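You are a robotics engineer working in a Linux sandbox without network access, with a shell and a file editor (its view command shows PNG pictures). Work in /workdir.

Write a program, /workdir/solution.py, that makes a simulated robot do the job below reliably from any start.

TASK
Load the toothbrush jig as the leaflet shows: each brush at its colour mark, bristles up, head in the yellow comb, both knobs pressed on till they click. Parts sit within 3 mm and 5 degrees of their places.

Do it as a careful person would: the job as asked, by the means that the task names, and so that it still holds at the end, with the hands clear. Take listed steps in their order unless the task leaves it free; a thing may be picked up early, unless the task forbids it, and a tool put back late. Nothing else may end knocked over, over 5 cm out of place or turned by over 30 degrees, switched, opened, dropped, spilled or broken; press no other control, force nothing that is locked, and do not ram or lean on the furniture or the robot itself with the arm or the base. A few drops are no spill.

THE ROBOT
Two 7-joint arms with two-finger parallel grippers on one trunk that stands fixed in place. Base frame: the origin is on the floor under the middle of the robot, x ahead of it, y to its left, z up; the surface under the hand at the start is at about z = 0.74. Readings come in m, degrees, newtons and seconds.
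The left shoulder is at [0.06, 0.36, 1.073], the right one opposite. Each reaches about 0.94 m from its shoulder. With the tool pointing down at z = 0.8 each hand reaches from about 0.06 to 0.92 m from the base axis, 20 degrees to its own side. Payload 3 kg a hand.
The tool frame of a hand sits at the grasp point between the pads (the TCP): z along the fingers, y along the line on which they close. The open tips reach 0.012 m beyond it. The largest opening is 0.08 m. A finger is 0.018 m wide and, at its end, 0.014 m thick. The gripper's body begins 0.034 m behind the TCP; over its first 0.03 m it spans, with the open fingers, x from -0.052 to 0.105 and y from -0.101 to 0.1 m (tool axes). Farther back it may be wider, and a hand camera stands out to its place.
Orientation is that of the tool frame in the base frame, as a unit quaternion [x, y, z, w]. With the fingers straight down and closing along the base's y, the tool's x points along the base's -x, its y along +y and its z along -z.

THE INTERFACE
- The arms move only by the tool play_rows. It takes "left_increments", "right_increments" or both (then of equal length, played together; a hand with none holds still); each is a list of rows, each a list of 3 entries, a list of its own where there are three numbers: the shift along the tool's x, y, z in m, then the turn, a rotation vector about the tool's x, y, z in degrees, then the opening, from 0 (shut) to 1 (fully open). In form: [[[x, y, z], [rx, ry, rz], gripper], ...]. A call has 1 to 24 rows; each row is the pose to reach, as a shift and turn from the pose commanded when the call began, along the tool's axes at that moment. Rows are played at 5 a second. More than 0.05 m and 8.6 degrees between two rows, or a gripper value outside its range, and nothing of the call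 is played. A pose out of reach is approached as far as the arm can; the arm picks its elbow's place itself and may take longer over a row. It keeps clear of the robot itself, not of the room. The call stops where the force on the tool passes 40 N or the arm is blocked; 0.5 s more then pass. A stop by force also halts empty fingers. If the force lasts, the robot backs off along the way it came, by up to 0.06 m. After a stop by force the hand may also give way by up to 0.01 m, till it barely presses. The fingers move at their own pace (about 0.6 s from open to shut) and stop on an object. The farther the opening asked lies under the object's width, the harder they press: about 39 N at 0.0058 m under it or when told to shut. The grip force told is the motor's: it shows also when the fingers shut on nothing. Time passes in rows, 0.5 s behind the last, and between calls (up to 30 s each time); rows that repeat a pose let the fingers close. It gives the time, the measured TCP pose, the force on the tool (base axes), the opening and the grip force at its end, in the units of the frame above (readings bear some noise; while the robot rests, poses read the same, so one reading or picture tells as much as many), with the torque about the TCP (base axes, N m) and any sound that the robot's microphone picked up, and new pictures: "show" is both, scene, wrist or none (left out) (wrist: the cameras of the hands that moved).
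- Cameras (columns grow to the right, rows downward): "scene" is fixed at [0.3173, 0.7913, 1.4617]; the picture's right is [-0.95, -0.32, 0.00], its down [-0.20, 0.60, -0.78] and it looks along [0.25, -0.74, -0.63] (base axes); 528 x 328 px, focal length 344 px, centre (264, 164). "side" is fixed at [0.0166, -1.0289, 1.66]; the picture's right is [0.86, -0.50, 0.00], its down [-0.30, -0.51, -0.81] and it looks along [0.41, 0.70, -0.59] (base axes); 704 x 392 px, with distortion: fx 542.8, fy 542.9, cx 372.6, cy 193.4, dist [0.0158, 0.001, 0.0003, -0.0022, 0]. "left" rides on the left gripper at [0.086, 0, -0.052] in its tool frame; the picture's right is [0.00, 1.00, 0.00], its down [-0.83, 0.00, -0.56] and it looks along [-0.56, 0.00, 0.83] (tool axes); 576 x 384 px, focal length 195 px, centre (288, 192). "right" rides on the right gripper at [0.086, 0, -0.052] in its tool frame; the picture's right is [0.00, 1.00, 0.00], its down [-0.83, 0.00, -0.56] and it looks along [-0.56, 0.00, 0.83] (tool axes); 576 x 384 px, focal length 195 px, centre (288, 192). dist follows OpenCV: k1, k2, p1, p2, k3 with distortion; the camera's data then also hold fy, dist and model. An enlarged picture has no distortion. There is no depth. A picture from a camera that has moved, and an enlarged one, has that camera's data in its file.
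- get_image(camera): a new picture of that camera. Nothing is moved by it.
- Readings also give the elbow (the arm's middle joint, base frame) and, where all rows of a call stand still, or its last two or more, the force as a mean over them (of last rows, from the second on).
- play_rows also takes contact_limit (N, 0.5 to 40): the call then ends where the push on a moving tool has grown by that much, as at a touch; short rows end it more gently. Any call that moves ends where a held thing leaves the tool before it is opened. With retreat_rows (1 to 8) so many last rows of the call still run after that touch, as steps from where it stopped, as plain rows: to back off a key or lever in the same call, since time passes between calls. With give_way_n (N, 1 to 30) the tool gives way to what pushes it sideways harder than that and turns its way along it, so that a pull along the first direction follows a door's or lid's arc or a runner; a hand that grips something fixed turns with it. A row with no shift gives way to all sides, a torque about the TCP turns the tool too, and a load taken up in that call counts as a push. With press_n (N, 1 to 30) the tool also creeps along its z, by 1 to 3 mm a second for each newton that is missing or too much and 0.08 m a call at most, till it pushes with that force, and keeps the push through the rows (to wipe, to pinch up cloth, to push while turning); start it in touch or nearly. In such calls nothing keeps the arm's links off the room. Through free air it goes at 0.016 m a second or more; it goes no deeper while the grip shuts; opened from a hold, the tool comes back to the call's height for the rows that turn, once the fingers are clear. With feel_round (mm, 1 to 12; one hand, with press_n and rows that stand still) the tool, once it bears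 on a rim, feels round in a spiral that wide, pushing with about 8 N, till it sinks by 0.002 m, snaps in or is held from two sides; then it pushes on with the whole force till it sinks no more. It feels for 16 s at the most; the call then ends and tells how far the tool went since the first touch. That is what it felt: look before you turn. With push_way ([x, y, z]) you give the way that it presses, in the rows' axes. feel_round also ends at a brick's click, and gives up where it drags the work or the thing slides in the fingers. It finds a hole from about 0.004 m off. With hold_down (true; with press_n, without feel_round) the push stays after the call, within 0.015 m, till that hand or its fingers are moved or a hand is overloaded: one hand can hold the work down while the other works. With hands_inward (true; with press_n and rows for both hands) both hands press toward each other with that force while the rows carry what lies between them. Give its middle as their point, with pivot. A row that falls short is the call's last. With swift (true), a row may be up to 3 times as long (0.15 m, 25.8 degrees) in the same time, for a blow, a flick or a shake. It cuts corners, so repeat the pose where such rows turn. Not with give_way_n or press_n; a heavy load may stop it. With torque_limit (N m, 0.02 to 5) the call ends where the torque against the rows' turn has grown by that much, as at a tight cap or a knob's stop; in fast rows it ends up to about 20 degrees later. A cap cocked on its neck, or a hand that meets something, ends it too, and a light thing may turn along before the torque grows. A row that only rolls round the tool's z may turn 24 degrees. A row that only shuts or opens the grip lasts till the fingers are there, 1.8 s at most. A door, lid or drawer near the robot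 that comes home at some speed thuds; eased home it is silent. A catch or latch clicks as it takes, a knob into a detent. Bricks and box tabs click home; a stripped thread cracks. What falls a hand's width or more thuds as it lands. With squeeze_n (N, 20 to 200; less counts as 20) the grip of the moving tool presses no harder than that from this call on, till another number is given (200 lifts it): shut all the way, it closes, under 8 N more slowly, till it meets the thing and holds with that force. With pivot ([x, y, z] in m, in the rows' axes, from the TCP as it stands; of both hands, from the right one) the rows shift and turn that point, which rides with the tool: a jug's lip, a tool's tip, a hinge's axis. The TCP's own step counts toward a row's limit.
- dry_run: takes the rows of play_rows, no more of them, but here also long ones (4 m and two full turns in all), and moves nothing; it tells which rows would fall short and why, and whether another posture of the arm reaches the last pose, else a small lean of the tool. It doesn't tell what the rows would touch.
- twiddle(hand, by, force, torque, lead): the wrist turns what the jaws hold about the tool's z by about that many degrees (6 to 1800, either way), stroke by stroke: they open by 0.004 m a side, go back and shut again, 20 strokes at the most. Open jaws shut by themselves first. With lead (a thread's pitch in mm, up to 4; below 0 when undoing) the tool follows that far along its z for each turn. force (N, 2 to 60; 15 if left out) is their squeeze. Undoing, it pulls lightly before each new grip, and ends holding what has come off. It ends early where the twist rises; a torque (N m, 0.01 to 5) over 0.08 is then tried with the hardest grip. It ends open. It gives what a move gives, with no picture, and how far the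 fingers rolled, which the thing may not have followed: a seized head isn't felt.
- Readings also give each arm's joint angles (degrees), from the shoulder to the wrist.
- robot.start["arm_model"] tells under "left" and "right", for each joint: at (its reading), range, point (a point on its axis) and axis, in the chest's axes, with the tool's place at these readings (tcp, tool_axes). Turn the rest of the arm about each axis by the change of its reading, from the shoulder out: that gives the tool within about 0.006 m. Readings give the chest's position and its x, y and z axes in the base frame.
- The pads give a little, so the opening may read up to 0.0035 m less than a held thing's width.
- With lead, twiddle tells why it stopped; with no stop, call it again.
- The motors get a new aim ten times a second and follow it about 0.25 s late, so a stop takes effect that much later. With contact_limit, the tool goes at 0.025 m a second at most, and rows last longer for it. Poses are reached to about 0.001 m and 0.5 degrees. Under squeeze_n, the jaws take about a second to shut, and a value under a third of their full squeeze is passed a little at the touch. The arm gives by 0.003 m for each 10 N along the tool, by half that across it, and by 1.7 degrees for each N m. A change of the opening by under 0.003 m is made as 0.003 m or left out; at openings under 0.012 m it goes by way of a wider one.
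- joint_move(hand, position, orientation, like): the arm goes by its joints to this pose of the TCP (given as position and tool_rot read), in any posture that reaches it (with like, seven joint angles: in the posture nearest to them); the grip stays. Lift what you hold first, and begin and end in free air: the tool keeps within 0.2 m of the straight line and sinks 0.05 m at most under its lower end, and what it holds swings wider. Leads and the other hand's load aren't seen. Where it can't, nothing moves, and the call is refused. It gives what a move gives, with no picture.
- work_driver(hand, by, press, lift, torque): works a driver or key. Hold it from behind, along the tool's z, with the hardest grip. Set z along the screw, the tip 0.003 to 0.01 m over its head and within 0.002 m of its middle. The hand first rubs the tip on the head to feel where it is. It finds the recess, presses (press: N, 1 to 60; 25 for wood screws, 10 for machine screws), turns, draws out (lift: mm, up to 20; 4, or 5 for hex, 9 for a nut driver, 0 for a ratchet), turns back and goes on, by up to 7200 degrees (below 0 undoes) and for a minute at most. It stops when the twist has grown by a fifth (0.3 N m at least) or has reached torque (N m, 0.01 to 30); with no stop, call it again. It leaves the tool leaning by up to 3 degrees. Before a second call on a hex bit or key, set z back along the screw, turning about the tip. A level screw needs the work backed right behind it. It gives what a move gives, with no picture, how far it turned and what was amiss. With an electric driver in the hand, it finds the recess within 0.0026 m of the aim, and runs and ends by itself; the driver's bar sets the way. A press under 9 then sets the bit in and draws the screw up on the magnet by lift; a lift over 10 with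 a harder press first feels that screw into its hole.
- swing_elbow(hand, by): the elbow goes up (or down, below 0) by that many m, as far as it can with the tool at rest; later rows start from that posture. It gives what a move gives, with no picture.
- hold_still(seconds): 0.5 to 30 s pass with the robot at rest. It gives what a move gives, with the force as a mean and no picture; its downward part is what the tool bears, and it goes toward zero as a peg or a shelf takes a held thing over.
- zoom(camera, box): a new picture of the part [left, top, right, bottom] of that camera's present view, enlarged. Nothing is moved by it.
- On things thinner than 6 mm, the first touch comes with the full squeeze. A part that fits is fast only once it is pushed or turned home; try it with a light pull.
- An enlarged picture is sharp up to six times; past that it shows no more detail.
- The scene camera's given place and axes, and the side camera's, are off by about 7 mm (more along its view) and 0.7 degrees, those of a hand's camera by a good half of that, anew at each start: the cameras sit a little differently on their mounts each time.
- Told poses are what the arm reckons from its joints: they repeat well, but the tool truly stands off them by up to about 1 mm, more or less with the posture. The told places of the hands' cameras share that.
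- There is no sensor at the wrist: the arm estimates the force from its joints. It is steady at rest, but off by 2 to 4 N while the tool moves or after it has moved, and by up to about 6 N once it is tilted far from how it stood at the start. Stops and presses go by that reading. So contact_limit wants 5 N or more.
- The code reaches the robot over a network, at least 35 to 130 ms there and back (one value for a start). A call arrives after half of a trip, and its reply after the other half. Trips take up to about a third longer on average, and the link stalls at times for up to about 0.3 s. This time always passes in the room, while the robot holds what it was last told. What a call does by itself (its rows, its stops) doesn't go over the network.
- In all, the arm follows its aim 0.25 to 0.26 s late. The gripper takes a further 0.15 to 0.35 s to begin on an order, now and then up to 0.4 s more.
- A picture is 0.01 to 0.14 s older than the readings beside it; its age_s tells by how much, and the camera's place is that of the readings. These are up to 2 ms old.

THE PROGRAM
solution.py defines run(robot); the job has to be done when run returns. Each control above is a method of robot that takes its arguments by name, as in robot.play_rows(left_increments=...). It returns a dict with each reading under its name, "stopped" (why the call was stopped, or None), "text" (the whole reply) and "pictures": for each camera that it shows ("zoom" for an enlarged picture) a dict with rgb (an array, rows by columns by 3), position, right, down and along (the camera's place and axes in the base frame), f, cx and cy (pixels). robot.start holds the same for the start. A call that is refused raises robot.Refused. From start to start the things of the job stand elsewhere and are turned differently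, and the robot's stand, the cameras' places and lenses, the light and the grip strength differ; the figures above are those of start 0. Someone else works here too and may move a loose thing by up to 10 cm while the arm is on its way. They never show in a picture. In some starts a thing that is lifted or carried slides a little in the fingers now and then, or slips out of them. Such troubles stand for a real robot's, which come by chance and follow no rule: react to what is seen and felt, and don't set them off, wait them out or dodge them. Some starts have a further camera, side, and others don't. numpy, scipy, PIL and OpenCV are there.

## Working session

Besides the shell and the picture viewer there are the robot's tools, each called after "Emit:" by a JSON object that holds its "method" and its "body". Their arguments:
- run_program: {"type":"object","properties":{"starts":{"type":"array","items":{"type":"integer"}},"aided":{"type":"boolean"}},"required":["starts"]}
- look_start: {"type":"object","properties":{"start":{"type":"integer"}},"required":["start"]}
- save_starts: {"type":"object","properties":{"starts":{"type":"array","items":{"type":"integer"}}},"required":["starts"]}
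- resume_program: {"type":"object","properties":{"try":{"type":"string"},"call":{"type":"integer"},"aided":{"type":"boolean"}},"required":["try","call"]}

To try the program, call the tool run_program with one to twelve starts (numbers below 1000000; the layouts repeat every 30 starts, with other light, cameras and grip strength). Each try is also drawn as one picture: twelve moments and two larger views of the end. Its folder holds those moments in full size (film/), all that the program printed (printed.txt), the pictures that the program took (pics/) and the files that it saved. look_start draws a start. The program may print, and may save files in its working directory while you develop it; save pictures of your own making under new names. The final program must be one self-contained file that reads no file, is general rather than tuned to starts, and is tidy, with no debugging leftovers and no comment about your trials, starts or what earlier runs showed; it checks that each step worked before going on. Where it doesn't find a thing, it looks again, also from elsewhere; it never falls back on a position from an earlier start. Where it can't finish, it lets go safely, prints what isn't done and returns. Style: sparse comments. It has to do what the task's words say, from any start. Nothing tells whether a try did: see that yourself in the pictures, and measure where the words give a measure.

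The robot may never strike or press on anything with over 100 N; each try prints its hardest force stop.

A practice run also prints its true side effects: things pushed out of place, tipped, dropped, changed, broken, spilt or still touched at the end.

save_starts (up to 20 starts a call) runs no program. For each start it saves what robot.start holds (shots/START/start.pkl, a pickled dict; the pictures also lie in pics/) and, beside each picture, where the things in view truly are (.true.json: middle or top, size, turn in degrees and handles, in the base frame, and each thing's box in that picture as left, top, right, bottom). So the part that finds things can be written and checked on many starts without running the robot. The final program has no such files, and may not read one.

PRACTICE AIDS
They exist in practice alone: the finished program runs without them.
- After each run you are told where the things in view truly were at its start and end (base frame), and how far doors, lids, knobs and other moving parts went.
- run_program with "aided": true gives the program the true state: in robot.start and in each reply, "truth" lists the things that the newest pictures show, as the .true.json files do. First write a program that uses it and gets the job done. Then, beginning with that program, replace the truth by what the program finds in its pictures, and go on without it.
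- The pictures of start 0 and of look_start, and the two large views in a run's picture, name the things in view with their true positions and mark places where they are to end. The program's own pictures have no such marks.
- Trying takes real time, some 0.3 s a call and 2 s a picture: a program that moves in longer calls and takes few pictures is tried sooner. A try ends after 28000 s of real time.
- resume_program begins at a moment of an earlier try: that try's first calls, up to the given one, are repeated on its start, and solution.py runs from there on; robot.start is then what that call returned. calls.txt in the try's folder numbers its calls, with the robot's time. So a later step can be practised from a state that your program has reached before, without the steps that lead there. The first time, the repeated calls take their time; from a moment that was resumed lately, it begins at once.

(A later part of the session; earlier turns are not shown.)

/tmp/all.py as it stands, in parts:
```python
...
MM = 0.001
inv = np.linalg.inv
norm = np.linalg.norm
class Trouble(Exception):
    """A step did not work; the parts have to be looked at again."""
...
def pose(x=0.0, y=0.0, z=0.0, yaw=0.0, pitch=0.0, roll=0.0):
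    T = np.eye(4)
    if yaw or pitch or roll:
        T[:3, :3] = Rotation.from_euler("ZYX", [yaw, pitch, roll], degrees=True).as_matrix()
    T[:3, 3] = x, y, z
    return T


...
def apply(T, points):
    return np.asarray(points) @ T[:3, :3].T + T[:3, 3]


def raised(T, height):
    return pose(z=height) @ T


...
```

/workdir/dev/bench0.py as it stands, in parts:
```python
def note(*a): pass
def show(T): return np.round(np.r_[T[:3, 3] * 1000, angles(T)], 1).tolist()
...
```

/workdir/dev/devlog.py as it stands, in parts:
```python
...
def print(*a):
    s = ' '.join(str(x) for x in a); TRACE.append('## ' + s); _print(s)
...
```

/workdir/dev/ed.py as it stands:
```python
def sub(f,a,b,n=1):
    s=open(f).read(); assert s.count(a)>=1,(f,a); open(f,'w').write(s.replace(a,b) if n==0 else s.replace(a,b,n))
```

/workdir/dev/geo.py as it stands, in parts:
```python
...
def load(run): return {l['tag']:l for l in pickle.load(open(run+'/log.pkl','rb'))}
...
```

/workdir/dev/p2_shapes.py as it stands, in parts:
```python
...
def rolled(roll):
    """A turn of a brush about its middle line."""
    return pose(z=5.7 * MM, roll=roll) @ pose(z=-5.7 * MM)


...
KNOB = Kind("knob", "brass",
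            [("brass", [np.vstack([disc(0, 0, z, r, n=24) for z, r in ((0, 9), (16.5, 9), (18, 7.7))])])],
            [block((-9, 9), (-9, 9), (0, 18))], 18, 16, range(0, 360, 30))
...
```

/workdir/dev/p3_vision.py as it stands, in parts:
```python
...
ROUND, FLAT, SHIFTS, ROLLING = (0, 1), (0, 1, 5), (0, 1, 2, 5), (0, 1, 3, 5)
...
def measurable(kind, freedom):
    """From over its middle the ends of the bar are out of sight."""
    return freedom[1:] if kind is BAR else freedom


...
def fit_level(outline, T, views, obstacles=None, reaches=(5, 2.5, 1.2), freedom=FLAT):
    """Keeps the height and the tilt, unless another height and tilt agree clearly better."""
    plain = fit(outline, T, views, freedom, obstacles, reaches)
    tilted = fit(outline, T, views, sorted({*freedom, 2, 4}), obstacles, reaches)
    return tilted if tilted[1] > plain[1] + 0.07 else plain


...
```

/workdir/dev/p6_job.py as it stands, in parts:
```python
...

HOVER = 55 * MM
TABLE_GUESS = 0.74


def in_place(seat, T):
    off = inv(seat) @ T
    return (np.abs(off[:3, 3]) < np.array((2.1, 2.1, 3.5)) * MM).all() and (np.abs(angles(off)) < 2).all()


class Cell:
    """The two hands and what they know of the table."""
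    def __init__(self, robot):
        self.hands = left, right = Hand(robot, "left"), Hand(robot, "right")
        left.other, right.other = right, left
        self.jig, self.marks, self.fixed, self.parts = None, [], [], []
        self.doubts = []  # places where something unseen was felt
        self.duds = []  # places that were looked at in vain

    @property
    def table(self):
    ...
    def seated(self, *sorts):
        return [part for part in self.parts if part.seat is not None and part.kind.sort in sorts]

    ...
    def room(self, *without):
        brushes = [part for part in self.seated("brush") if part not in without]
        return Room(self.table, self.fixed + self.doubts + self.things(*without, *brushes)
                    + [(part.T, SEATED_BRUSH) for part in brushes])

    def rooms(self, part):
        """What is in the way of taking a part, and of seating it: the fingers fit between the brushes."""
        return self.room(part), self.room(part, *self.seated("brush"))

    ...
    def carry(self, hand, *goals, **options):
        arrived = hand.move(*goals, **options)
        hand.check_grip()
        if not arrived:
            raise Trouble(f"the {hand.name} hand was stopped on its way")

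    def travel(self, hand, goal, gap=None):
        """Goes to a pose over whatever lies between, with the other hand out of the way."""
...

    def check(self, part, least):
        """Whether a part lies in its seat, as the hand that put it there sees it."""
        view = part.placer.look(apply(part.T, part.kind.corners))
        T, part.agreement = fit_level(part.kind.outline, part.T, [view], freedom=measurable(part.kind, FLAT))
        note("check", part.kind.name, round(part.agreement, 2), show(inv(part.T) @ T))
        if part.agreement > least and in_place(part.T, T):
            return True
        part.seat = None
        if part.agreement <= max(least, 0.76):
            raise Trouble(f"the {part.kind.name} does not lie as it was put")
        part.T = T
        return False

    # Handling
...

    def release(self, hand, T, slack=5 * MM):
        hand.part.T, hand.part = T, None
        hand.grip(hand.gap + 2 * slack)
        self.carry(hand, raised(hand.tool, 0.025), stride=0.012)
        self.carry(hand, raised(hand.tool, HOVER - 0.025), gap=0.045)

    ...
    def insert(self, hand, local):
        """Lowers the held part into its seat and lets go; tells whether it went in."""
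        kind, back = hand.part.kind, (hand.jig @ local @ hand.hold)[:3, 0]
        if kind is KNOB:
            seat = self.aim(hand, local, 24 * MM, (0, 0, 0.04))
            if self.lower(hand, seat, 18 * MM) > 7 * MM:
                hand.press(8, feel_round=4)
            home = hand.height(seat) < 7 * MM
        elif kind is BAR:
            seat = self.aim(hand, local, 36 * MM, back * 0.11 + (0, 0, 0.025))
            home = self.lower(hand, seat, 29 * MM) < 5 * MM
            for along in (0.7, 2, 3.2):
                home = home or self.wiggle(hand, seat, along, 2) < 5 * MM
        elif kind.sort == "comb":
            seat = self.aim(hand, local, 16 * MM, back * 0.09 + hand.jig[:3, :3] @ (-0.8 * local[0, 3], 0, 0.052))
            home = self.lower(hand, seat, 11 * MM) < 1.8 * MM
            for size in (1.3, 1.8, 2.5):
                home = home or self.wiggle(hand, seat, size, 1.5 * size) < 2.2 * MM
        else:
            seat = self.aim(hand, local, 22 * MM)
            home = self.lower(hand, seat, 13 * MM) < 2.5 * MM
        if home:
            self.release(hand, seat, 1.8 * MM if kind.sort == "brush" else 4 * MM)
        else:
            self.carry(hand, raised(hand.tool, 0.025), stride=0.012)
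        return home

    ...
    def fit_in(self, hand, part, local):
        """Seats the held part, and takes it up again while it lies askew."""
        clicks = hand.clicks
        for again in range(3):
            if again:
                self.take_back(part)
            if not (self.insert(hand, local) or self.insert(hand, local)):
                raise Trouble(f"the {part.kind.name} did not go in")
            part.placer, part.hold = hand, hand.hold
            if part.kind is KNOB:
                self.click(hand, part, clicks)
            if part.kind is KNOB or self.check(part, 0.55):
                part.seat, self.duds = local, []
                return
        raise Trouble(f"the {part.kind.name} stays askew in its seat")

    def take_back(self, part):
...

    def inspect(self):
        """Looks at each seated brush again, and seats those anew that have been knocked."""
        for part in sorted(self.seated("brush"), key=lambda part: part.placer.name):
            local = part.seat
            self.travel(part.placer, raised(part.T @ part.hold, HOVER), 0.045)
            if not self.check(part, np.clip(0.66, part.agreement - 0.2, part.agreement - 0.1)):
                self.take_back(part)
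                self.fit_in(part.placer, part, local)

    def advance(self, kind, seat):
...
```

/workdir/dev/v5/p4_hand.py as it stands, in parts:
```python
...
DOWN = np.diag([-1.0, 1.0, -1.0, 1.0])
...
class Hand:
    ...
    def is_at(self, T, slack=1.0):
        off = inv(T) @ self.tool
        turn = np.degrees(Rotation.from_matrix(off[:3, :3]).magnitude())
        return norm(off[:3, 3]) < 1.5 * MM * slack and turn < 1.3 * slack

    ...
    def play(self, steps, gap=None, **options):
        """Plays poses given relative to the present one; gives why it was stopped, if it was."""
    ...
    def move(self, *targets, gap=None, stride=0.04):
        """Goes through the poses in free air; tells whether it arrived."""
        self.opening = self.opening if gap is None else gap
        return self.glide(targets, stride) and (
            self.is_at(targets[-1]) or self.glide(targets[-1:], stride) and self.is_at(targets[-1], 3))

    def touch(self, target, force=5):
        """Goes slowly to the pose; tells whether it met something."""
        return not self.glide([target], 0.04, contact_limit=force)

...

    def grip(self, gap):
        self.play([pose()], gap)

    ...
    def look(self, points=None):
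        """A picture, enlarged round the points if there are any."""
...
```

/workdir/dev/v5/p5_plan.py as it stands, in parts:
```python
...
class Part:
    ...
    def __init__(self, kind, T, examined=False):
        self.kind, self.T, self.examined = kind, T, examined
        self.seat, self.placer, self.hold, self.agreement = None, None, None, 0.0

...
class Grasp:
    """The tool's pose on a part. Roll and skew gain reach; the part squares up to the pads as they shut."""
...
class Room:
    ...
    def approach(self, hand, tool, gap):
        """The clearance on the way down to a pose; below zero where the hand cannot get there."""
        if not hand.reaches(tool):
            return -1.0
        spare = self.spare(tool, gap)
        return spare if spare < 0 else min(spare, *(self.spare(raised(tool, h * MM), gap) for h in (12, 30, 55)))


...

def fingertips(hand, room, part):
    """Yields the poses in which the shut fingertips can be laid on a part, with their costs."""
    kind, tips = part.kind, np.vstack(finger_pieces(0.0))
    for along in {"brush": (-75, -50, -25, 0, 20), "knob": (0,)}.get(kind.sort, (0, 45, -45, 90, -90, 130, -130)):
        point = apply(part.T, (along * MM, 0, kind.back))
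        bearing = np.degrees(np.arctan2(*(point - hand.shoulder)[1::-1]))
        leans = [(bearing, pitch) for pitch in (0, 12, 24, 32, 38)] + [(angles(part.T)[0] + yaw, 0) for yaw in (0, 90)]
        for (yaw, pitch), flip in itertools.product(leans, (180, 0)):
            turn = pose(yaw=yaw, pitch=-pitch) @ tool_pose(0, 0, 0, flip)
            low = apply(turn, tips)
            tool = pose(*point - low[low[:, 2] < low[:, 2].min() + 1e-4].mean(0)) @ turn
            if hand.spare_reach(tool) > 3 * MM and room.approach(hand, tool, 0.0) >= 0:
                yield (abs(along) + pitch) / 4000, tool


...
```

```bash
cd /workdir/dev; python3 - <<'EOF'
from ed import sub
f='p6_job.py'
sub(f,'''HOVER = 55 * MM
''','''HOVER = 55 * MM
SPREAD = 3.1 * MM  # the least by which the fingers open
''')
sub(f,'''        self.duds = []  # places that were looked at in vain
''','''        self.duds = []  # places that were looked at in vain
        self.unsure = []  # seated brushes that may have been knocked
''')
sub(f,'''    def check(self, part, least):
        """Whether a part lies in its seat, as the hand that put it there sees it."""
        view = part.placer.look(apply(part.T, part.kind.corners))
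        T, part.agreement = fit_level(part.kind.outline, part.T, [view], freedom=measurable(part.kind, FLAT))
        note("check", part.kind.name, round(part.agreement, 2), show(inv(part.T) @ T))
        if part.agreement > least and in_place(part.T, T):
            return True
        part.seat = None
        if part.agreement <= max(least, 0.76):
            raise Trouble(f"the {part.kind.name} does not lie as it was put")
        part.T = T
        return False
''','''    def check(self, part):
        """Whether a part lies in its seat, as the hand that put it there sees it. A rolled brush is turned back."""
        seat, part.seat = part.seat, None
        for leeway in (4.5, 4.5, 6, 7):
            T, agreement, roll = fit_seated(part.kind, part.T, part.placer.look(apply(part.T, part.kind.corners)))
            note("check", part.kind.name, round(agreement, 2), show(inv(part.T) @ T)[:5] + [round(float(roll), 1)])
            if agreement < 0.55:
                break
            if not in_place(part.T, T):
                part.T = T
                return False
            if abs(roll) < leeway:
                part.seat = seat
                return True
            if leeway < 7:
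                self.roll_back(part, T, roll)
        raise Trouble(f"the {part.kind.name} does not lie as it was put")
''')
sub(f,'''    def release(self, hand, T, slack=5 * MM):
        hand.part.T, hand.part = T, None
        hand.grip(hand.gap + 2 * slack)
''','''    def release(self, hand, T, spread=10 * MM):
        hand.part.T, hand.part = T, None
        hand.grip(hand.gap + spread)
''')
sub(f,'''        if home:
            self.release(hand, seat, 1.8 * MM if kind.sort == "brush" else 4 * MM)
''','''        if home:
            if kind.sort in ("brush", "bar"):
                hand.ease()
            self.release(hand, seat, SPREAD if kind.sort == "brush" else 8 * MM)
''')
sub(f,'''            if part.kind is KNOB or self.check(part, 0.55):
''','''            self.suspect_neighbours(part)
            if part.kind is KNOB or self.check(part):
''')
sub(f,'''    def inspect(self):
        """Looks at each seated brush again, and seats those anew that have been knocked."""
        for part in sorted(self.seated("brush"), key=lambda part: part.placer.name):
            local = part.seat
            self.travel(part.placer, raised(part.T @ part.hold, HOVER), 0.045)
            if not self.check(part, np.clip(0.66, part.agreement - 0.2, part.agreement - 0.1)):
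                self.take_back(part)
                self.fit_in(part.placer, part, local)
''','''    def roll_back(self, part, T, roll):
        """Turns a brush at T in its seat, and comes back to look at it."""
        hand = part.placer
        plan = plan_roll(hand, self.rooms(part)[1], part, T, np.clip(1.2 * roll, -16, 16))
        if plan is None:
            raise Trouble(f"the {part.kind.name} cannot be turned in its seat")
        gap, first, last = plan
        note("roll", part.kind.name, round(float(roll), 1), show(inv(T) @ first @ DOWN), show(inv(T) @ last @ DOWN))
        self.suspect_neighbours(part)
        self.carry(hand, first @ pose(z=-0.05), first @ pose(z=-0.02), gap=gap)
        hand.touch(first, 7)
        if hand.is_at(first, 2):
            hand.grip(0.0)
            self.carry(hand, raised(last, 0.3 * MM))
            hand.grip(hand.gap + SPREAD)
        self.carry(hand, hand.tool @ pose(z=-0.025), stride=0.012)
        self.carry(hand, raised(part.T @ part.hold, HOVER), gap=0.045)

    def suspect_neighbours(self, part):
        self.unsure += [other for other in self.seated("brush")
                        if other not in self.unsure and norm((other.T - part.T)[:3, 3]) < 40 * MM]

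    def inspect(self):
        """Looks at each seated brush again, and sets right those that have been knocked."""
        self.unsure = sorted(self.seated("brush"), key=lambda part: part.placer.name)
        for _ in range(30):
            if not self.unsure:
                return
            part = self.unsure.pop(0)
            local = part.seat
            self.travel(part.placer, raised(part.T @ part.hold, HOVER), 0.045)
            if not self.check(part):
                self.take_back(part)
                self.fit_in(part.placer, part, local)
        raise Trouble("the brushes do not stay in their seats")
''')
f='p5_plan.py'
sub(f,'self.seat, self.placer, self.hold, self.agreement = None, None, None, 0.0','self.seat, self.placer, self.hold = None, None, None')
sub(f,'''def fingertips(hand''','''def plan_roll(hand, room, part, T, turn):
    """The (opening, first pose, last pose) that turn a seated brush at T back by its neck, or None."""
    yaw = 0 if part.hold[0, 0] < 0 else 180
    for pitch, share in itertools.product((0, -12, 12, -24, 24, -32, 32), (0.5, 0.3, 0.7, 0.1, 0.9)):
        grasp = Grasp(part.kind, 26, yaw, pitch, 0, 1.6, 0.75)
        tools = [T @ rolled(turn * s) @ grasp.hold for s in (share, share - 1)]
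        if all(room.approach(hand, tool, grasp.gap) >= 0 for tool in tools):
            return grasp.gap, *tools
    return None


def fingertips(hand''')
f='p4_hand.py'
sub(f,'''    def grip(self, gap):''','''    def ease(self):
        """Takes the push off the tool where it stands, so that it does not sink when the fingers open."""
        here = self.tool
        self.play([inv(here) @ raised(here, 2.5 * MM)])
        self.move(here)

    def grip(self, gap):''')
EOF
cat > t_truth.py <<'EOF'


class Spy:
    def __init__(self, robot): self._r = robot; self.truth = None
    def __getattr__(self, name):
        a = getattr(self._r, name)
        if name not in ('zoom', 'get_image'): return a
        def call(**k):
            r = a(**k); self.truth = r.get('truth'); return r
        return call
SPY = {}
_run0 = run
def run(robot):
    SPY['r'] = Spy(robot); _run0(SPY['r'])
    r = robot.get_image(camera='scene')
    if r.get('truth'):
        B = sorted((t for t in r['truth'] if 'toothbrush' in t['name'] and 'jig' not in t['name']), key=lambda t: -t['centre'][1])
        print('END tilts', [t.get('tilt') for t in B], 'others', [(t['name'], t.get('tilt')) for t in r['truth'] if t not in B and t.get('tilt')])
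_fs = fit_seated
def fit_seated(kind, T, view):
    S, a, roll = _fs(kind, T, view)
    B = [t for t in SPY['r'].truth or [] if 'toothbrush' in t['name'] and abs(t['centre'][0] - T[0, 3]) < 0.02 and abs(t['centre'][2] - 0.775) < 0.015]
    if kind.sort == 'brush' and B:
        B.sort(key=lambda t: -t['centre'][1]); me = min(B, key=lambda t: abs(t['centre'][1] - T[1, 3]))
        note('TRUTH', kind.colour, view.hand.name, view.index, round(float(a), 2), round(float(roll), 1), me.get('tilt'), [t.get('tilt') for t in B])
    return S, a, roll
EOF
cat > t_roll.py <<'EOF'


_check = Cell.check
ROLL = {}
def check3(self, part):
    rng = ROLL.setdefault('rng', np.random.default_rng(int(self.jig[0, 3] * 1e8)))
    if part.kind.sort == 'brush' and part.seat is not None and part not in ROLL:
        ROLL[part] = 1
        if rng.random() < 0.7:
            seat = part.seat; part.seat = None
            T, a, roll = fit_seated(part.kind, part.T, part.placer.look(apply(part.T, part.kind.corners)))
            turn = rng.choice([-1, 1]) * rng.uniform(10, 22)
            global plan_roll
            keep = plan_roll
            plan_roll = lambda hand, room, part, T, _: keep(hand, room, part, T, turn)
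            note('FORCE', round(turn, 1))
            try: self.roll_back(part, T, 0.0)
            except Trouble as e: note('FORCE failed', e)
            plan_roll = keep
            part.seat = seat
    return _check(self, part)
Cell.check = check3
EOF
./build.sh "t_truth.py t_roll.py"; grep -h -m3 -i toothbrush /workdir/shots/*/pics/*scene*.true.json | head -5; python3 - <<'EOF'
import json,glob
f=glob.glob('/workdir/shots/*/pics/*scene*.true.json')[0]
d=json.load(open(f)); d=d if isinstance(d,list) else d.get('things',d)
print([t['name'] for t in d]); print(d[5])
EOF
```

```text
{"time_s": 0.0, "things": [{"name": "handle comb", "centre": [0.387, -0.007, 0.753], "size": [0.312, 0.014, 0.026], "yaw": -99.0, "tilt": 0, "foot_top_z": [0.74, 0.766], "box": [304, 151, 345, 220]}, {"name": "neck comb", "centre": [0.804, 0.033, 0.753], "size": [0.312, 0.014, 0.026], "yaw": 92.0, "tilt": 0, "foot_top_z": [0.74, 0.766], "box": [171, 134, 217, 199]}, {"name": "sample toothbrush", "centre": [0.458, 0.307, 0.749], "size": [0.186, 0.014, 0.018], "yaw": 116.0, "tilt": 0, "foot_top_z": [0.74, 0.758], "box": [266, 231, 281, 297]}, {"name": "sample toothbrush", "centre": [0.477, -0.406, 0.749], "size": [0.186, 0.014, 0.018], "yaw": -124.0, "tilt": 0, "foot_top_z": [0.74, 0.758], "box": [305, 104, 339, 123]}, {"name": "sample toothbrush", "centre": [0.676, 0.297, 0.749], "size": [0.186, 0.014, 0.018], "yaw": 94.0, "tilt": 0, "foot_top_z": [0.74, 0.758], "box": [177, 209, 208, 266]}, {"name": "sample toothbrush", "centre": [0.596, -0.355, 0.749], "size": [0.186, 0.014, 0.018], "yaw": 112.0, "tilt": 0, "foot_top_z": [0.74, 0.758], "box": [286, 104, 294, 129]}, {"name": "sample toothbrush", "centre": [0.89, 0.305, 0.749], "size": [0.186, 0.014, 0.018], "yaw": 14.0, "tilt": 0, "foot_top_z":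 [0.74, 0.758], "box": [89, 212, 156, 222]}, {"name": "sample toothbrush", "centre": [0.713, -0.412, 0.749], "size": [0.186, 0.014, 0.018], "yaw": -89.0, "tilt": 0, "foot_top_z": [0.74, 0.758]}, {"name": "sample toothbrush", "centre": [0.619, 0.36, 0.749], "size": [0.186, 0.014, 0.018], "yaw": 94.0, "tilt": 0, "foot_top_z": [0.74, 0.758], "box": [184, 231, 218, 296]}, {"name": "sample toothbrush", "centre": [0.841, -0.359, 0.749], "size": [0.186, 0.014, 0.018], "yaw": 147.0, "tilt": 0, "foot_top_z": [0.74, 0.758], "box": [220, 97, 236, 109]}, {"name": "sample toothbrush", "centre": [0.679, -0.346, 0.749], "size": [0.186, 0.014, 0.018], "yaw": 92.0, "tilt": 0, "foot_top_z": [0.74, 0.758], "box": [261, 102, 276, 126]}, {"name": "sample toothbrush", "centre": [0.752, 0.312, 0.749], "size": [0.186, 0.014, 0.018], "yaw": -85.0, "tilt": 0, "foot_top_z": [0.74, 0.758], "box": [146, 205, 181, 262]}, {"name": "keeper bar", "centre": [0.877, -0.05, 0.745], "size": [0.356, 0.018, 0.01], "yaw": -90.0, "tilt": 0, "foot_top_z": [0.74, 0.75], "box": [159, 119, 213, 180]}, {"name": "push knob", "centre": [0.565, 0.241, 0.749], "size": [0.018, 0.018, 0.018], "yaw": 42.0, "tilt": 0, "foot_top_z": [0.74, 0.758], "box": [238, 224, 245, 234]}, {"name": "push knob", "centre": [0.414, -0.242, 0.749], "size": [0.018, 0.018, 0.018], "yaw": -73.0, "tilt": 0, "foot_top_z": [0.74, 0.758], "box": [328, 136, 334, 143]}]}
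{"time_s": 0.0, "things": [{"name": "handle comb", "centre": [0.409, 0.085, 0.753], "size": [0.312, 0.014, 0.026], "yaw": 104.0, "tilt": 0, "foot_top_z": [0.74, 0.766], "box": [319, 154, 354, 211]}, {"name": "neck comb", "centre": [0.807, 0.157, 0.753], "size": [0.312, 0.014, 0.026], "yaw": -94.0, "tilt": 0, "foot_top_z": [0.74, 0.766], "box": [200, 130, 263, 169]}, {"name": "sample toothbrush", "centre": [0.531, 0.609, 0.749], "size": [0.186, 0.014, 0.018], "yaw": -105.0, "tilt": 0, "foot_top_z": [0.74, 0.758], "box": [162, 236, 224, 268]}, {"name": "sample toothbrush", "centre": [0.407, -0.179, 0.749], "size": [0.186, 0.014, 0.018], "yaw": 67.0, "tilt": 0, "foot_top_z": [0.74, 0.758], "box": [356, 143, 397, 157]}, {"name": "sample toothbrush", "centre": [0.656, 0.453, 0.749], "size": [0.186, 0.014, 0.018], "yaw": 94.0, "tilt": 0, "foot_top_z": [0.74, 0.758], "box": [182, 191, 225, 223]}, {"name": "sample toothbrush", "centre": [0.532, -0.146, 0.749], "size": [0.186, 0.014, 0.018], "yaw": 60.0, "tilt": 0, "foot_top_z": [0.74, 0.758], "box": [320, 138, 365, 148]}, {"name": "sample toothbrush", "centre": [0.839, 0.434, 0.749], "size": [0.186, 0.014, 0.018], "yaw": -108.0, "tilt": 0, "foot_top_z": [0.74, 0.758], "box": [143, 169, 196, 191]}, {"name": "sample toothbrush", "centre": [0.776, -0.177, 0.749], "size": [0.186, 0.014, 0.018], "yaw": 88.0, "tilt": 0, "foot_top_z": [0.74, 0.758], "box": [281, 112, 310, 129]}, {"name": "sample toothbrush", "centre": [0.498, 0.393, 0.749], "size": [0.186, 0.014, 0.018], "yaw": 104.0, "tilt": 0, "foot_top_z": [0.74, 0.758], "box": [240, 199, 270, 238]}, {"name": "sample toothbrush", "centre": [0.83, -0.181, 0.749], "size": [0.186, 0.014, 0.018], "yaw": 95.0, "tilt": 0, "foot_top_z": [0.74, 0.758], "box": [273, 107, 298, 125]}, {"name":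 "sample toothbrush", "centre": [0.684, -0.199, 0.749], "size": [0.186, 0.014, 0.018], "yaw": 103.0, "tilt": 0, "foot_top_z": [0.74, 0.758], "box": [308, 115, 326, 136]}, {"name": "sample toothbrush", "centre": [0.738, 0.539, 0.749], "size": [0.186, 0.014, 0.018], "yaw": -81.0, "tilt": 0, "foot_top_z": [0.74, 0.758], "box": [143, 190, 185, 227]}, {"name": "keeper bar", "centre": [0.879, -0.061, 0.745], "size": [0.356, 0.018, 0.01], "yaw": -90.0, "tilt": 0, "foot_top_z": [0.74, 0.75], "box": [226, 107, 287, 142]}, {"name": "push knob", "centre": [0.605, 0.345, 0.749], "size": [0.018, 0.018, 0.018], "yaw": -117.0, "tilt": 0, "foot_top_z": [0.74, 0.758], "box": [237, 191, 243, 199]}, {"name": "push knob", "centre": [0.499, 0.055, 0.749], "size": [0.018, 0.018, 0.018], "yaw": 142.0, "tilt": 0, "foot_top_z": [0.74, 0.758], "box": [317, 165, 323, 171]}]}
{"time_s": 0.0, "things": [{"name": "handle comb", "centre": [0.539, -0.007, 0.753], "size": [0.312, 0.014, 0.026], "yaw": -84.0, "tilt": 0, "foot_top_z": [0.74, 0.766], "box": [272, 133, 298, 209]}, {"name": "neck comb", "centre": [0.814, -0.086, 0.753], "size": [0.312, 0.014, 0.026], "yaw": -97.0, "tilt": 0, "foot_top_z": [0.74, 0.766], "box": [181, 108, 238, 165]}, {"name": "sample toothbrush", "centre": [0.502, 0.304, 0.749], "size": [0.186, 0.014, 0.018], "yaw": -88.0, "tilt": 0, "foot_top_z": [0.74, 0.758], "box": [245, 225, 274, 296]}, {"name": "sample toothbrush", "centre": [0.484, -0.272, 0.749], "size": [0.186, 0.014, 0.018], "yaw": 124.0, "tilt": 0, "foot_top_z": [0.74, 0.758], "box": [314, 110, 336, 141]}, {"name": "sample toothbrush", "centre": [0.651, 0.286, 0.749], "size": [0.186, 0.014, 0.018], "yaw": -92.0, "tilt": 0, "foot_top_z": [0.74, 0.758], "box": [183, 205, 224, 266]}, {"name": "sample toothbrush", "centre":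 [0.574, -0.499, 0.749], "size": [0.186, 0.014, 0.018], "yaw": 94.0, "tilt": 0, "foot_top_z": [0.74, 0.758], "box": [309, 78, 319, 102]}, {"name": "sample toothbrush", "centre": [0.847, 0.275, 0.749], "size": [0.186, 0.014, 0.018], "yaw": 52.0, "tilt": 0, "foot_top_z": [0.74, 0.758], "box": [100, 196, 173, 227]}, {"name": "sample toothbrush", "centre": [0.734, -0.441, 0.749], "size": [0.186, 0.014, 0.018], "yaw": -101.0, "tilt": 0, "foot_top_z": [0.74, 0.758], "box": [258, 77, 283, 101]}, {"name": "sample toothbrush", "centre": [0.575, 0.296, 0.749], "size": [0.186, 0.014, 0.018], "yaw": 68.0, "tilt": 0, "foot_top_z": [0.74, 0.758], "box": [201, 222, 261, 274]}, {"name": "sample toothbrush", "centre": [0.8, -0.359, 0.749], "size": [0.186, 0.014, 0.018], "yaw": -89.0, "tilt": 0, "foot_top_z": [0.74, 0.758], "box": [238, 83, 257, 110]}, {"name": "sample toothbrush", "centre": [0.644, -0.381, 0.749], "size": [0.186, 0.014, 0.018], "yaw": -91.0, "tilt": 0, "foot_top_z": [0.74, 0.758], "box": [280, 87, 297, 114]}, {"name": "sample toothbrush", "centre": [0.742, 0.307, 0.749], "size": [0.186, 0.014, 0.018], "yaw": 87.0, "tilt": 0, "foot_top_z": [0.74, 0.758], "box": [142, 204, 189, 262]}, {"name": "keeper bar", "centre": [0.881, -0.081, 0.745], "size": [0.356, 0.018, 0.01], "yaw": -93.0, "tilt": 0, "foot_top_z": [0.74, 0.75], "box": [159, 105, 221, 167]}, {"name": "push knob", "centre": [0.451, 0.015, 0.749], "size": [0.018, 0.018, 0.018], "yaw": 96.0, "tilt": 0, "foot_top_z": [0.74, 0.758], "box": [310, 176, 317, 185]}, {"name": "push knob", "centre": [0.577, -0.251, 0.749], "size": [0.018, 0.018, 0.018], "yaw": -50.0, "tilt": 0, "foot_top_z": [0.74, 0.758], "box": [294, 118, 299, 125]}]}
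{"time_s": 0.0, "things": [{"name": "handle comb", "centre": [0.527, -0.006, 0.753], "size": [0.312, 0.014, 0.026], "yaw": -94.0, "tilt": 0, "foot_top_z": [0.74, 0.766], "box": [225, 141, 256, 215]}, {"name": "neck comb", "centre": [0.814, -0.004, 0.753], "size": [0.312, 0.014, 0.026], "yaw": -90.0, "tilt": 0, "foot_top_z": [0.74, 0.766], "box": [303, 124, 355, 188]}, {"name": "sample toothbrush", "centre": [0.311, 0.261, 0.749], "size": [0.186, 0.014, 0.018], "yaw": -87.0, "tilt": 0, "foot_top_z": [0.74, 0.758], "box": [146, 127, 159, 158]}, {"name": "sample toothbrush", "centre": [0.442, -0.216, 0.749], "size": [0.186, 0.014, 0.018], "yaw": 172.0, "tilt": 0, "foot_top_z": [0.74, 0.758], "box": [194, 227, 270, 244]}, {"name": "sample toothbrush", "centre": [0.669, 0.369, 0.749], "size": [0.186, 0.014, 0.018], "yaw": 101.0, "tilt": 0, "foot_top_z": [0.74, 0.758], "box": [233, 95, 258, 119]}, {"name": "sample toothbrush", "centre": [0.578, -0.355, 0.749], "size": [0.186, 0.014, 0.018], "yaw": 109.0, "tilt": 0, "foot_top_z": [0.74, 0.758], "box": [279, 236, 339, 292]}, {"name": "sample toothbrush", "centre": [0.813, 0.293, 0.749], "size": [0.186, 0.014, 0.018], "yaw": -92.0, "tilt": 0, "foot_top_z": [0.74, 0.758], "box": [291, 114, 299, 123]}, {"name": "sample toothbrush", "centre": [0.751, -0.311, 0.749], "size": [0.186, 0.014, 0.018], "yaw": 78.0, "tilt": 0, "foot_top_z": [0.74, 0.758], "box": [349, 201, 378, 260]}, {"name": "sample toothbrush", "centre": [0.412, 0.225, 0.749], "size": [0.186, 0.014, 0.018], "yaw": 110.0, "tilt": 0, "foot_top_z": [0.74, 0.758], "box": [170, 127, 201, 155]}, {"name": "sample toothbrush", "centre": [0.837, -0.32, 0.749], "size": [0.186, 0.014, 0.018], "yaw": -68.0, "tilt": 0, "foot_top_z": [0.74, 0.758], "box": [363, 203, 428, 245]}, {"name":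 "sample toothbrush", "centre": [0.663, -0.295, 0.749], "size": [0.186, 0.014, 0.018], "yaw": -83.0, "tilt": 0, "foot_top_z": [0.74, 0.758], "box": [306, 210, 353, 263]}, {"name": "sample toothbrush", "centre": [0.735, 0.306, 0.749], "size": [0.186, 0.014, 0.018], "yaw": -79.0, "tilt": 0, "foot_top_z": [0.74, 0.758], "box": [254, 102, 282, 124]}, {"name": "keeper bar", "centre": [0.88, 0.145, 0.745], "size": [0.356, 0.018, 0.01], "yaw": 94.0, "tilt": 0, "foot_top_z": [0.74, 0.75], "box": [297, 103, 355, 157]}, {"name": "push knob", "centre": [0.36, 0.082, 0.749], "size": [0.018, 0.018, 0.018], "yaw": 129.0, "tilt": 0, "foot_top_z": [0.74, 0.758], "box": [173, 166, 180, 174]}, {"name": "push knob", "centre": [0.432, -0.146, 0.749], "size": [0.018, 0.018, 0.018], "yaw": -174.0, "tilt": 0, "foot_top_z": [0.74, 0.758], "box": [217, 211, 225, 221]}]}
{"time_s": 0.0, "things": [{"name": "handle comb", "centre": [0.401, 0.083, 0.753], "size": [0.312, 0.014, 0.026], "yaw": 78.0, "tilt": 0, "foot_top_z": [0.74, 0.766], "box": [278, 163, 342, 232]}, {"name": "neck comb", "centre": [0.811, 0.018, 0.753], "size": [0.312, 0.014, 0.026], "yaw": -90.0, "tilt": 0, "foot_top_z": [0.74, 0.766], "box": [168, 119, 225, 177]}, {"name": "sample toothbrush", "centre": [0.382, 0.375, 0.749], "size": [0.186, 0.014, 0.018], "yaw": 168.0, "tilt": 0, "foot_top_z": [0.74, 0.758], "box": [243, 258, 313, 303]}, {"name": "sample toothbrush", "centre": [0.469, -0.178, 0.749], "size": [0.186, 0.014, 0.018], "yaw": 170.0, "tilt": 0, "foot_top_z": [0.74, 0.758], "box": [295, 132, 346, 152]}, {"name": "sample toothbrush", "centre": [0.666, 0.345, 0.749], "size": [0.186, 0.014, 0.018], "yaw": 85.0, "tilt": 0, "foot_top_z": [0.74, 0.758], "box": [151, 206, 202, 256]}, {"name": "sample toothbrush", "centre": [0.596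, -0.256, 0.749], "size": [0.186, 0.014, 0.018], "yaw": 86.0, "tilt": 0, "foot_top_z": [0.74, 0.758], "box": [280, 110, 304, 135]}, {"name": "sample toothbrush", "centre": [0.804, 0.391, 0.749], "size": [0.186, 0.014, 0.018], "yaw": -75.0, "tilt": 0, "foot_top_z": [0.74, 0.758], "box": [103, 197, 139, 254]}, {"name": "sample toothbrush", "centre": [0.753, -0.229, 0.749], "size": [0.186, 0.014, 0.018], "yaw": 87.0, "tilt": 0, "foot_top_z": [0.74, 0.758], "box": [236, 104, 263, 128]}, {"name": "sample toothbrush", "centre": [0.544, 0.325, 0.749], "size": [0.186, 0.014, 0.018], "yaw": -97.0, "tilt": 0, "foot_top_z": [0.74, 0.758], "box": [199, 213, 246, 267]}, {"name": "sample toothbrush", "centre": [0.84, -0.326, 0.749], "size": [0.186, 0.014, 0.018], "yaw": 113.0, "tilt": 0, "foot_top_z": [0.74, 0.758], "box": [238, 89, 244, 112]}, {"name": "sample toothbrush", "centre": [0.674, -0.246, 0.749], "size": [0.186, 0.014, 0.018], "yaw": 107.0, "tilt": 0, "foot_top_z": [0.74, 0.758], "box": [267, 105, 276, 133]}, {"name": "sample toothbrush", "centre": [0.731, 0.425, 0.749], "size": [0.186, 0.014, 0.018], "yaw": -95.0, "tilt": 0, "foot_top_z": [0.74, 0.758], "box": [106, 216, 163, 271]}, {"name": "keeper bar", "centre": [0.873, 0.165, 0.745], "size": [0.356, 0.018, 0.01], "yaw": -93.0, "tilt": 0, "foot_top_z": [0.74, 0.75], "box": [109, 137, 193, 206]}, {"name": "push knob", "centre": [0.501, 0.127, 0.749], "size": [0.018, 0.018, 0.018], "yaw": -67.0, "tilt": 0, "foot_top_z": [0.74, 0.758], "box": [270, 190, 276, 199]}, {"name": "push knob", "centre": [0.545, -0.06, 0.749], "size": [0.018, 0.018, 0.018], "yaw": 59.0, "tilt": 0, "foot_top_z": [0.74, 0.758], "box": [282, 151, 288, 158]}]}
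['handle comb', 'neck comb', 'sample toothbrush', 'sample toothbrush', 'sample toothbrush', 'sample toothbrush', 'sample toothbrush', 'sample toothbrush', 'sample toothbrush', 'sample toothbrush', 'sample toothbrush', 'sample toothbrush', 'keeper bar', 'push knob', 'push knob']
{'name': 'sample toothbrush', 'centre': [0.594, -0.179, 0.749], 'size': [0.186, 0.014, 0.018], 'yaw': 87.0, 'tilt': 0, 'foot_top_z': [0.74, 0.758], 'box': [264, 117, 276, 142]}
```

Emit:
{"method": "run_program", "body": {"starts": [101,103,104,106], "aided": true}}

```text
start 101: the program ran to its end; ended at 1018 s after 615 calls; force stops 0; side effects: none; picture: runs/048_start101/film.png
truly, at the start (base frame, m): handle comb middle [0.527, -0.006, 0.753], turned -94.0 degrees; neck comb middle [0.814, -0.004, 0.753], turned -90.0 degrees; sample toothbrush middle [0.311, 0.261, 0.749], turned -87.0 degrees; sample toothbrush middle [0.442, -0.215, 0.749], turned 172.0 degrees; sample toothbrush middle [0.668, 0.37, 0.749], turned 101.0 degrees; sample toothbrush middle [0.578, -0.354, 0.749], turned 109.0 degrees; sample toothbrush middle [0.813, 0.293, 0.749], turned -92.0 degrees; sample toothbrush middle [0.752, -0.311, 0.749], turned 78.0 degrees; sample toothbrush middle [0.412, 0.225, 0.749], turned 110.0 degrees; sample toothbrush middle [0.837, -0.32, 0.749], turned -68.0 degrees; sample toothbrush middle [0.663, -0.295, 0.749], turned -83.0 degrees; sample toothbrush middle [0.735, 0.306, 0.749], turned -79.0 degrees; keeper bar middle [0.88, 0.145, 0.745], turned 94.0 degrees; push knob middle [0.36, 0.083, 0.749], turned 129.0 degrees; push knob middle [0.432, -0.146, 0.749], turned -174.0 degrees
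truly, at the end (base frame, m): handle comb middle [0.635, 0.001, 0.763], turned -90.0 degrees; neck comb middle [0.732, 0.001, 0.763], turned -90.0 degrees; sample toothbrush middle [0.683, 0.131, 0.775], turned 0.0 degrees; sample toothbrush middle [0.683, 0.102, 0.775], turned 0.0 degrees; sample toothbrush middle [0.683, 0.073, 0.775], turned 0.0 degrees; sample toothbrush middle [0.684, -0.043, 0.775], turned 0.0 degrees; sample toothbrush middle [0.683, 0.044, 0.775], turned 0.0 degrees; sample toothbrush middle [0.683, -0.014, 0.775], turned 0.0 degrees; sample toothbrush middle [0.683, 0.016, 0.775], turned 0.0 degrees; sample toothbrush middle [0.683, -0.072, 0.775], turned 0.0 degrees; sample toothbrush middle [0.683, -0.13, 0.775], turned 0.0 degrees; sample toothbrush middle [0.683, -0.1, 0.775], turned 0.0 degrees; keeper bar middle [0.69, 0.0, 0.784], turned 90.0 degrees; push knob middle [0.689, 0.166, 0.799], turned 128.0 degrees; push knob middle [0.689, -0.166, 0.799], turned -173.0 degrees
Looking again: the orange brush is not where it was.
The jig is loaded.
END tilts [0, 0, 0, 0, 0, 0, 0, 0, 0, 0] others []
real 635 cpu 69

start 103: the program ran to its end; ended at 863 s after 548 calls; force stops 0; side effects: none; picture: runs/048_start103/film.png
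truly, at the start (base frame, m): handle comb middle [0.5, -0.017, 0.753], turned -69.0 degrees; neck comb middle [0.824, -0.02, 0.753], turned -90.0 degrees; sample toothbrush middle [0.497, 0.269, 0.749], turned -129.0 degrees; sample toothbrush middle [0.421, -0.31, 0.749], turned -81.0 degrees; sample toothbrush middle [0.675, 0.374, 0.749], turned 91.0 degrees; sample toothbrush middle [0.539, -0.276, 0.749], turned -78.0 degrees; sample toothbrush middle [0.884, 0.273, 0.749], turned -24.0 degrees; sample toothbrush middle [0.761, -0.278, 0.749], turned 85.0 degrees; sample toothbrush middle [0.598, 0.328, 0.749], turned 81.0 degrees; sample toothbrush middle [0.857, -0.343, 0.749], turned 107.0 degrees; sample toothbrush middle [0.661, -0.297, 0.749], turned -64.0 degrees; sample toothbrush middle [0.753, 0.454, 0.749], turned -118.0 degrees; keeper bar middle [0.871, 0.035, 0.745], turned -91.0 degrees; push knob middle [0.399, 0.082, 0.749], turned 2.0 degrees; push knob middle [0.399, -0.102, 0.749], turned 55.0 degrees
truly, at the end (base frame, m): handle comb middle [0.635, 0.05, 0.763], turned -90.0 degrees; neck comb middle [0.732, 0.05, 0.763], turned -90.0 degrees; sample toothbrush middle [0.683, 0.181, 0.775], turned 0.0 degrees; sample toothbrush middle [0.683, 0.152, 0.775], turned 0.0 degrees; sample toothbrush middle [0.683, 0.123, 0.775], turned 0.0 degrees; sample toothbrush middle [0.684, 0.035, 0.775], turned 0.0 degrees; sample toothbrush middle [0.684, 0.065, 0.775], turned 0.0 degrees; sample toothbrush middle [0.684, 0.006, 0.775], turned 0.0 degrees; sample toothbrush middle [0.684, 0.094, 0.775], turned 0.0 degrees; sample toothbrush middle [0.683, -0.023, 0.775], turned 0.0 degrees; sample toothbrush middle [0.683, -0.081, 0.775],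 turned 0.0 degrees; sample toothbrush middle [0.685, -0.052, 0.775], turned 0.0 degrees; keeper bar middle [0.689, 0.05, 0.784], turned -90.0 degrees; push knob middle [0.689, 0.216, 0.799], turned 3.0 degrees; push knob middle [0.689, -0.116, 0.799], turned 56.0 degrees
The jig is loaded.
END tilts [0, 0, 0, 0, 0, 0, 0, 0, 0, 0] others []
real 545 cpu 47

start 104: the program ran to its end; ended at 1238 s after 676 calls; force stops 2, the hardest at 42 N; side effects: none; picture: runs/048_start104/film.png
truly, at the start (base frame, m): handle comb middle [0.448, 0.162, 0.753], turned -74.0 degrees; neck comb middle [0.826, 0.166, 0.753], turned 90.0 degrees; sample toothbrush middle [0.417, 0.462, 0.749], turned -55.0 degrees; sample toothbrush middle [0.403, -0.253, 0.749], turned 138.0 degrees; sample toothbrush middle [0.683, 0.548, 0.749], turned 88.0 degrees; sample toothbrush middle [0.545, -0.207, 0.749], turned 86.0 degrees; sample toothbrush middle [0.866, 0.519, 0.749], turned 142.0 degrees; sample toothbrush middle [0.755, -0.176, 0.749], turned 90.0 degrees; sample toothbrush middle [0.565, 0.46, 0.749], turned -47.0 degrees; sample toothbrush middle [0.845, -0.261, 0.749], turned -86.0 degrees; sample toothbrush middle [0.669, -0.215, 0.749], turned -95.0 degrees; sample toothbrush middle [0.733, 0.434, 0.749], turned -89.0 degrees; keeper bar middle [0.864, 0.182, 0.745], turned -90.0 degrees; push knob middle [0.524, 0.256, 0.749], turned 101.0 degrees; push knob middle [0.506, -0.042, 0.749], turned 89.0 degrees
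truly, at the end (base frame, m): handle comb middle [0.635, 0.15, 0.763], turned -90.0 degrees; neck comb middle [0.732, 0.15, 0.763], turned 90.0 degrees; sample toothbrush middle [0.683, 0.28, 0.775], turned 0.0 degrees; sample toothbrush middle [0.683, 0.251, 0.775], turned 0.0 degrees; sample toothbrush middle [0.683, 0.222, 0.775], turned 0.0 degrees; sample toothbrush middle [0.684, 0.106, 0.775], turned 0.0 degrees; sample toothbrush middle [0.683, 0.165, 0.775], turned 0.0 degrees; sample toothbrush middle [0.684, 0.136, 0.775], turned 0.0 degrees; sample toothbrush middle [0.683, 0.193, 0.775], turned 0.0 degrees; sample toothbrush middle [0.684, 0.077, 0.775], turned 0.0 degrees; sample toothbrush middle [0.684, 0.019, 0.775], turned 0.0 degrees; sample toothbrush middle [0.683, 0.048, 0.775], turned 0.0 degrees; keeper bar middle [0.69, 0.15, 0.784], turned -90.0 degrees; push knob middle [0.689, 0.316, 0.799], turned 102.0 degrees; push knob middle [0.689, -0.016, 0.799], turned 88.0 degrees
Looking again: the fingers met something beside the white brush.
The jig is loaded.
END tilts [0, 0, 0, 0, 0, 0, 0, 0, 0, 0] others []
real 809 cpu 137

start 106: the program ran to its end; ended at 815 s after 530 calls; force stops 0; side effects: none; picture: runs/048_start106/film.png
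truly, at the start (base frame, m): handle comb middle [0.433, -0.001, 0.753], turned 134.0 degrees; neck comb middle [0.823, -0.016, 0.753], turned -93.0 degrees; sample toothbrush middle [0.489, 0.281, 0.749], turned -91.0 degrees; sample toothbrush middle [0.374, -0.352, 0.749], turned -19.0 degrees; sample toothbrush middle [0.668, 0.292, 0.749], turned 97.0 degrees; sample toothbrush middle [0.518, -0.365, 0.749], turned 79.0 degrees; sample toothbrush middle [0.834, 0.282, 0.749], turned -116.0 degrees; sample toothbrush middle [0.721, -0.488, 0.749], turned -89.0 degrees; sample toothbrush middle [0.54, 0.282, 0.749], turned 78.0 degrees; sample toothbrush middle [0.786, -0.324, 0.749], turned -103.0 degrees; sample toothbrush middle [0.606, -0.434, 0.749], turned 100.0 degrees; sample toothbrush middle [0.75, 0.245, 0.749], turned -82.0 degrees; keeper bar middle [0.877, -0.05, 0.745], turned -90.0 degrees; push knob middle [0.586, 0.151, 0.749], turned 55.0 degrees; push knob middle [0.458, -0.213, 0.749], turned 106.0 degrees
truly, at the end (base frame, m): handle comb middle [0.635, -0.049, 0.763], turned 90.0 degrees; neck comb middle [0.732, -0.049, 0.763], turned 90.0 degrees; sample toothbrush middle [0.684, 0.082, 0.775], turned 0.0 degrees; sample toothbrush middle [0.684, 0.052, 0.775], turned 0.0 degrees; sample toothbrush middle [0.683, 0.023, 0.775], turned 0.0 degrees; sample toothbrush middle [0.683, -0.063, 0.775], turned 0.0 degrees; sample toothbrush middle [0.684, -0.035, 0.775], turned 0.0 degrees; sample toothbrush middle [0.684, -0.092, 0.775], turned 0.0 degrees; sample toothbrush middle [0.683, -0.006, 0.775], turned 0.0 degrees; sample toothbrush middle [0.683, -0.122, 0.775], turned 0.0 degrees; sample toothbrush middle [0.683, -0.179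, 0.775], turned 0.0 degrees; sample toothbrush middle [0.683, -0.15, 0.775], turned 0.0 degrees; keeper bar middle [0.689, -0.05, 0.784], turned -90.0 degrees; push knob middle [0.689, 0.116, 0.799], turned 55.0 degrees; push knob middle [0.689, -0.216, 0.799], turned 105.0 degrees
The jig is loaded.
END tilts [0, 0, 0, 0, 0, 0, 0, 0, 0, 0] others []
real 530 cpu 52
```

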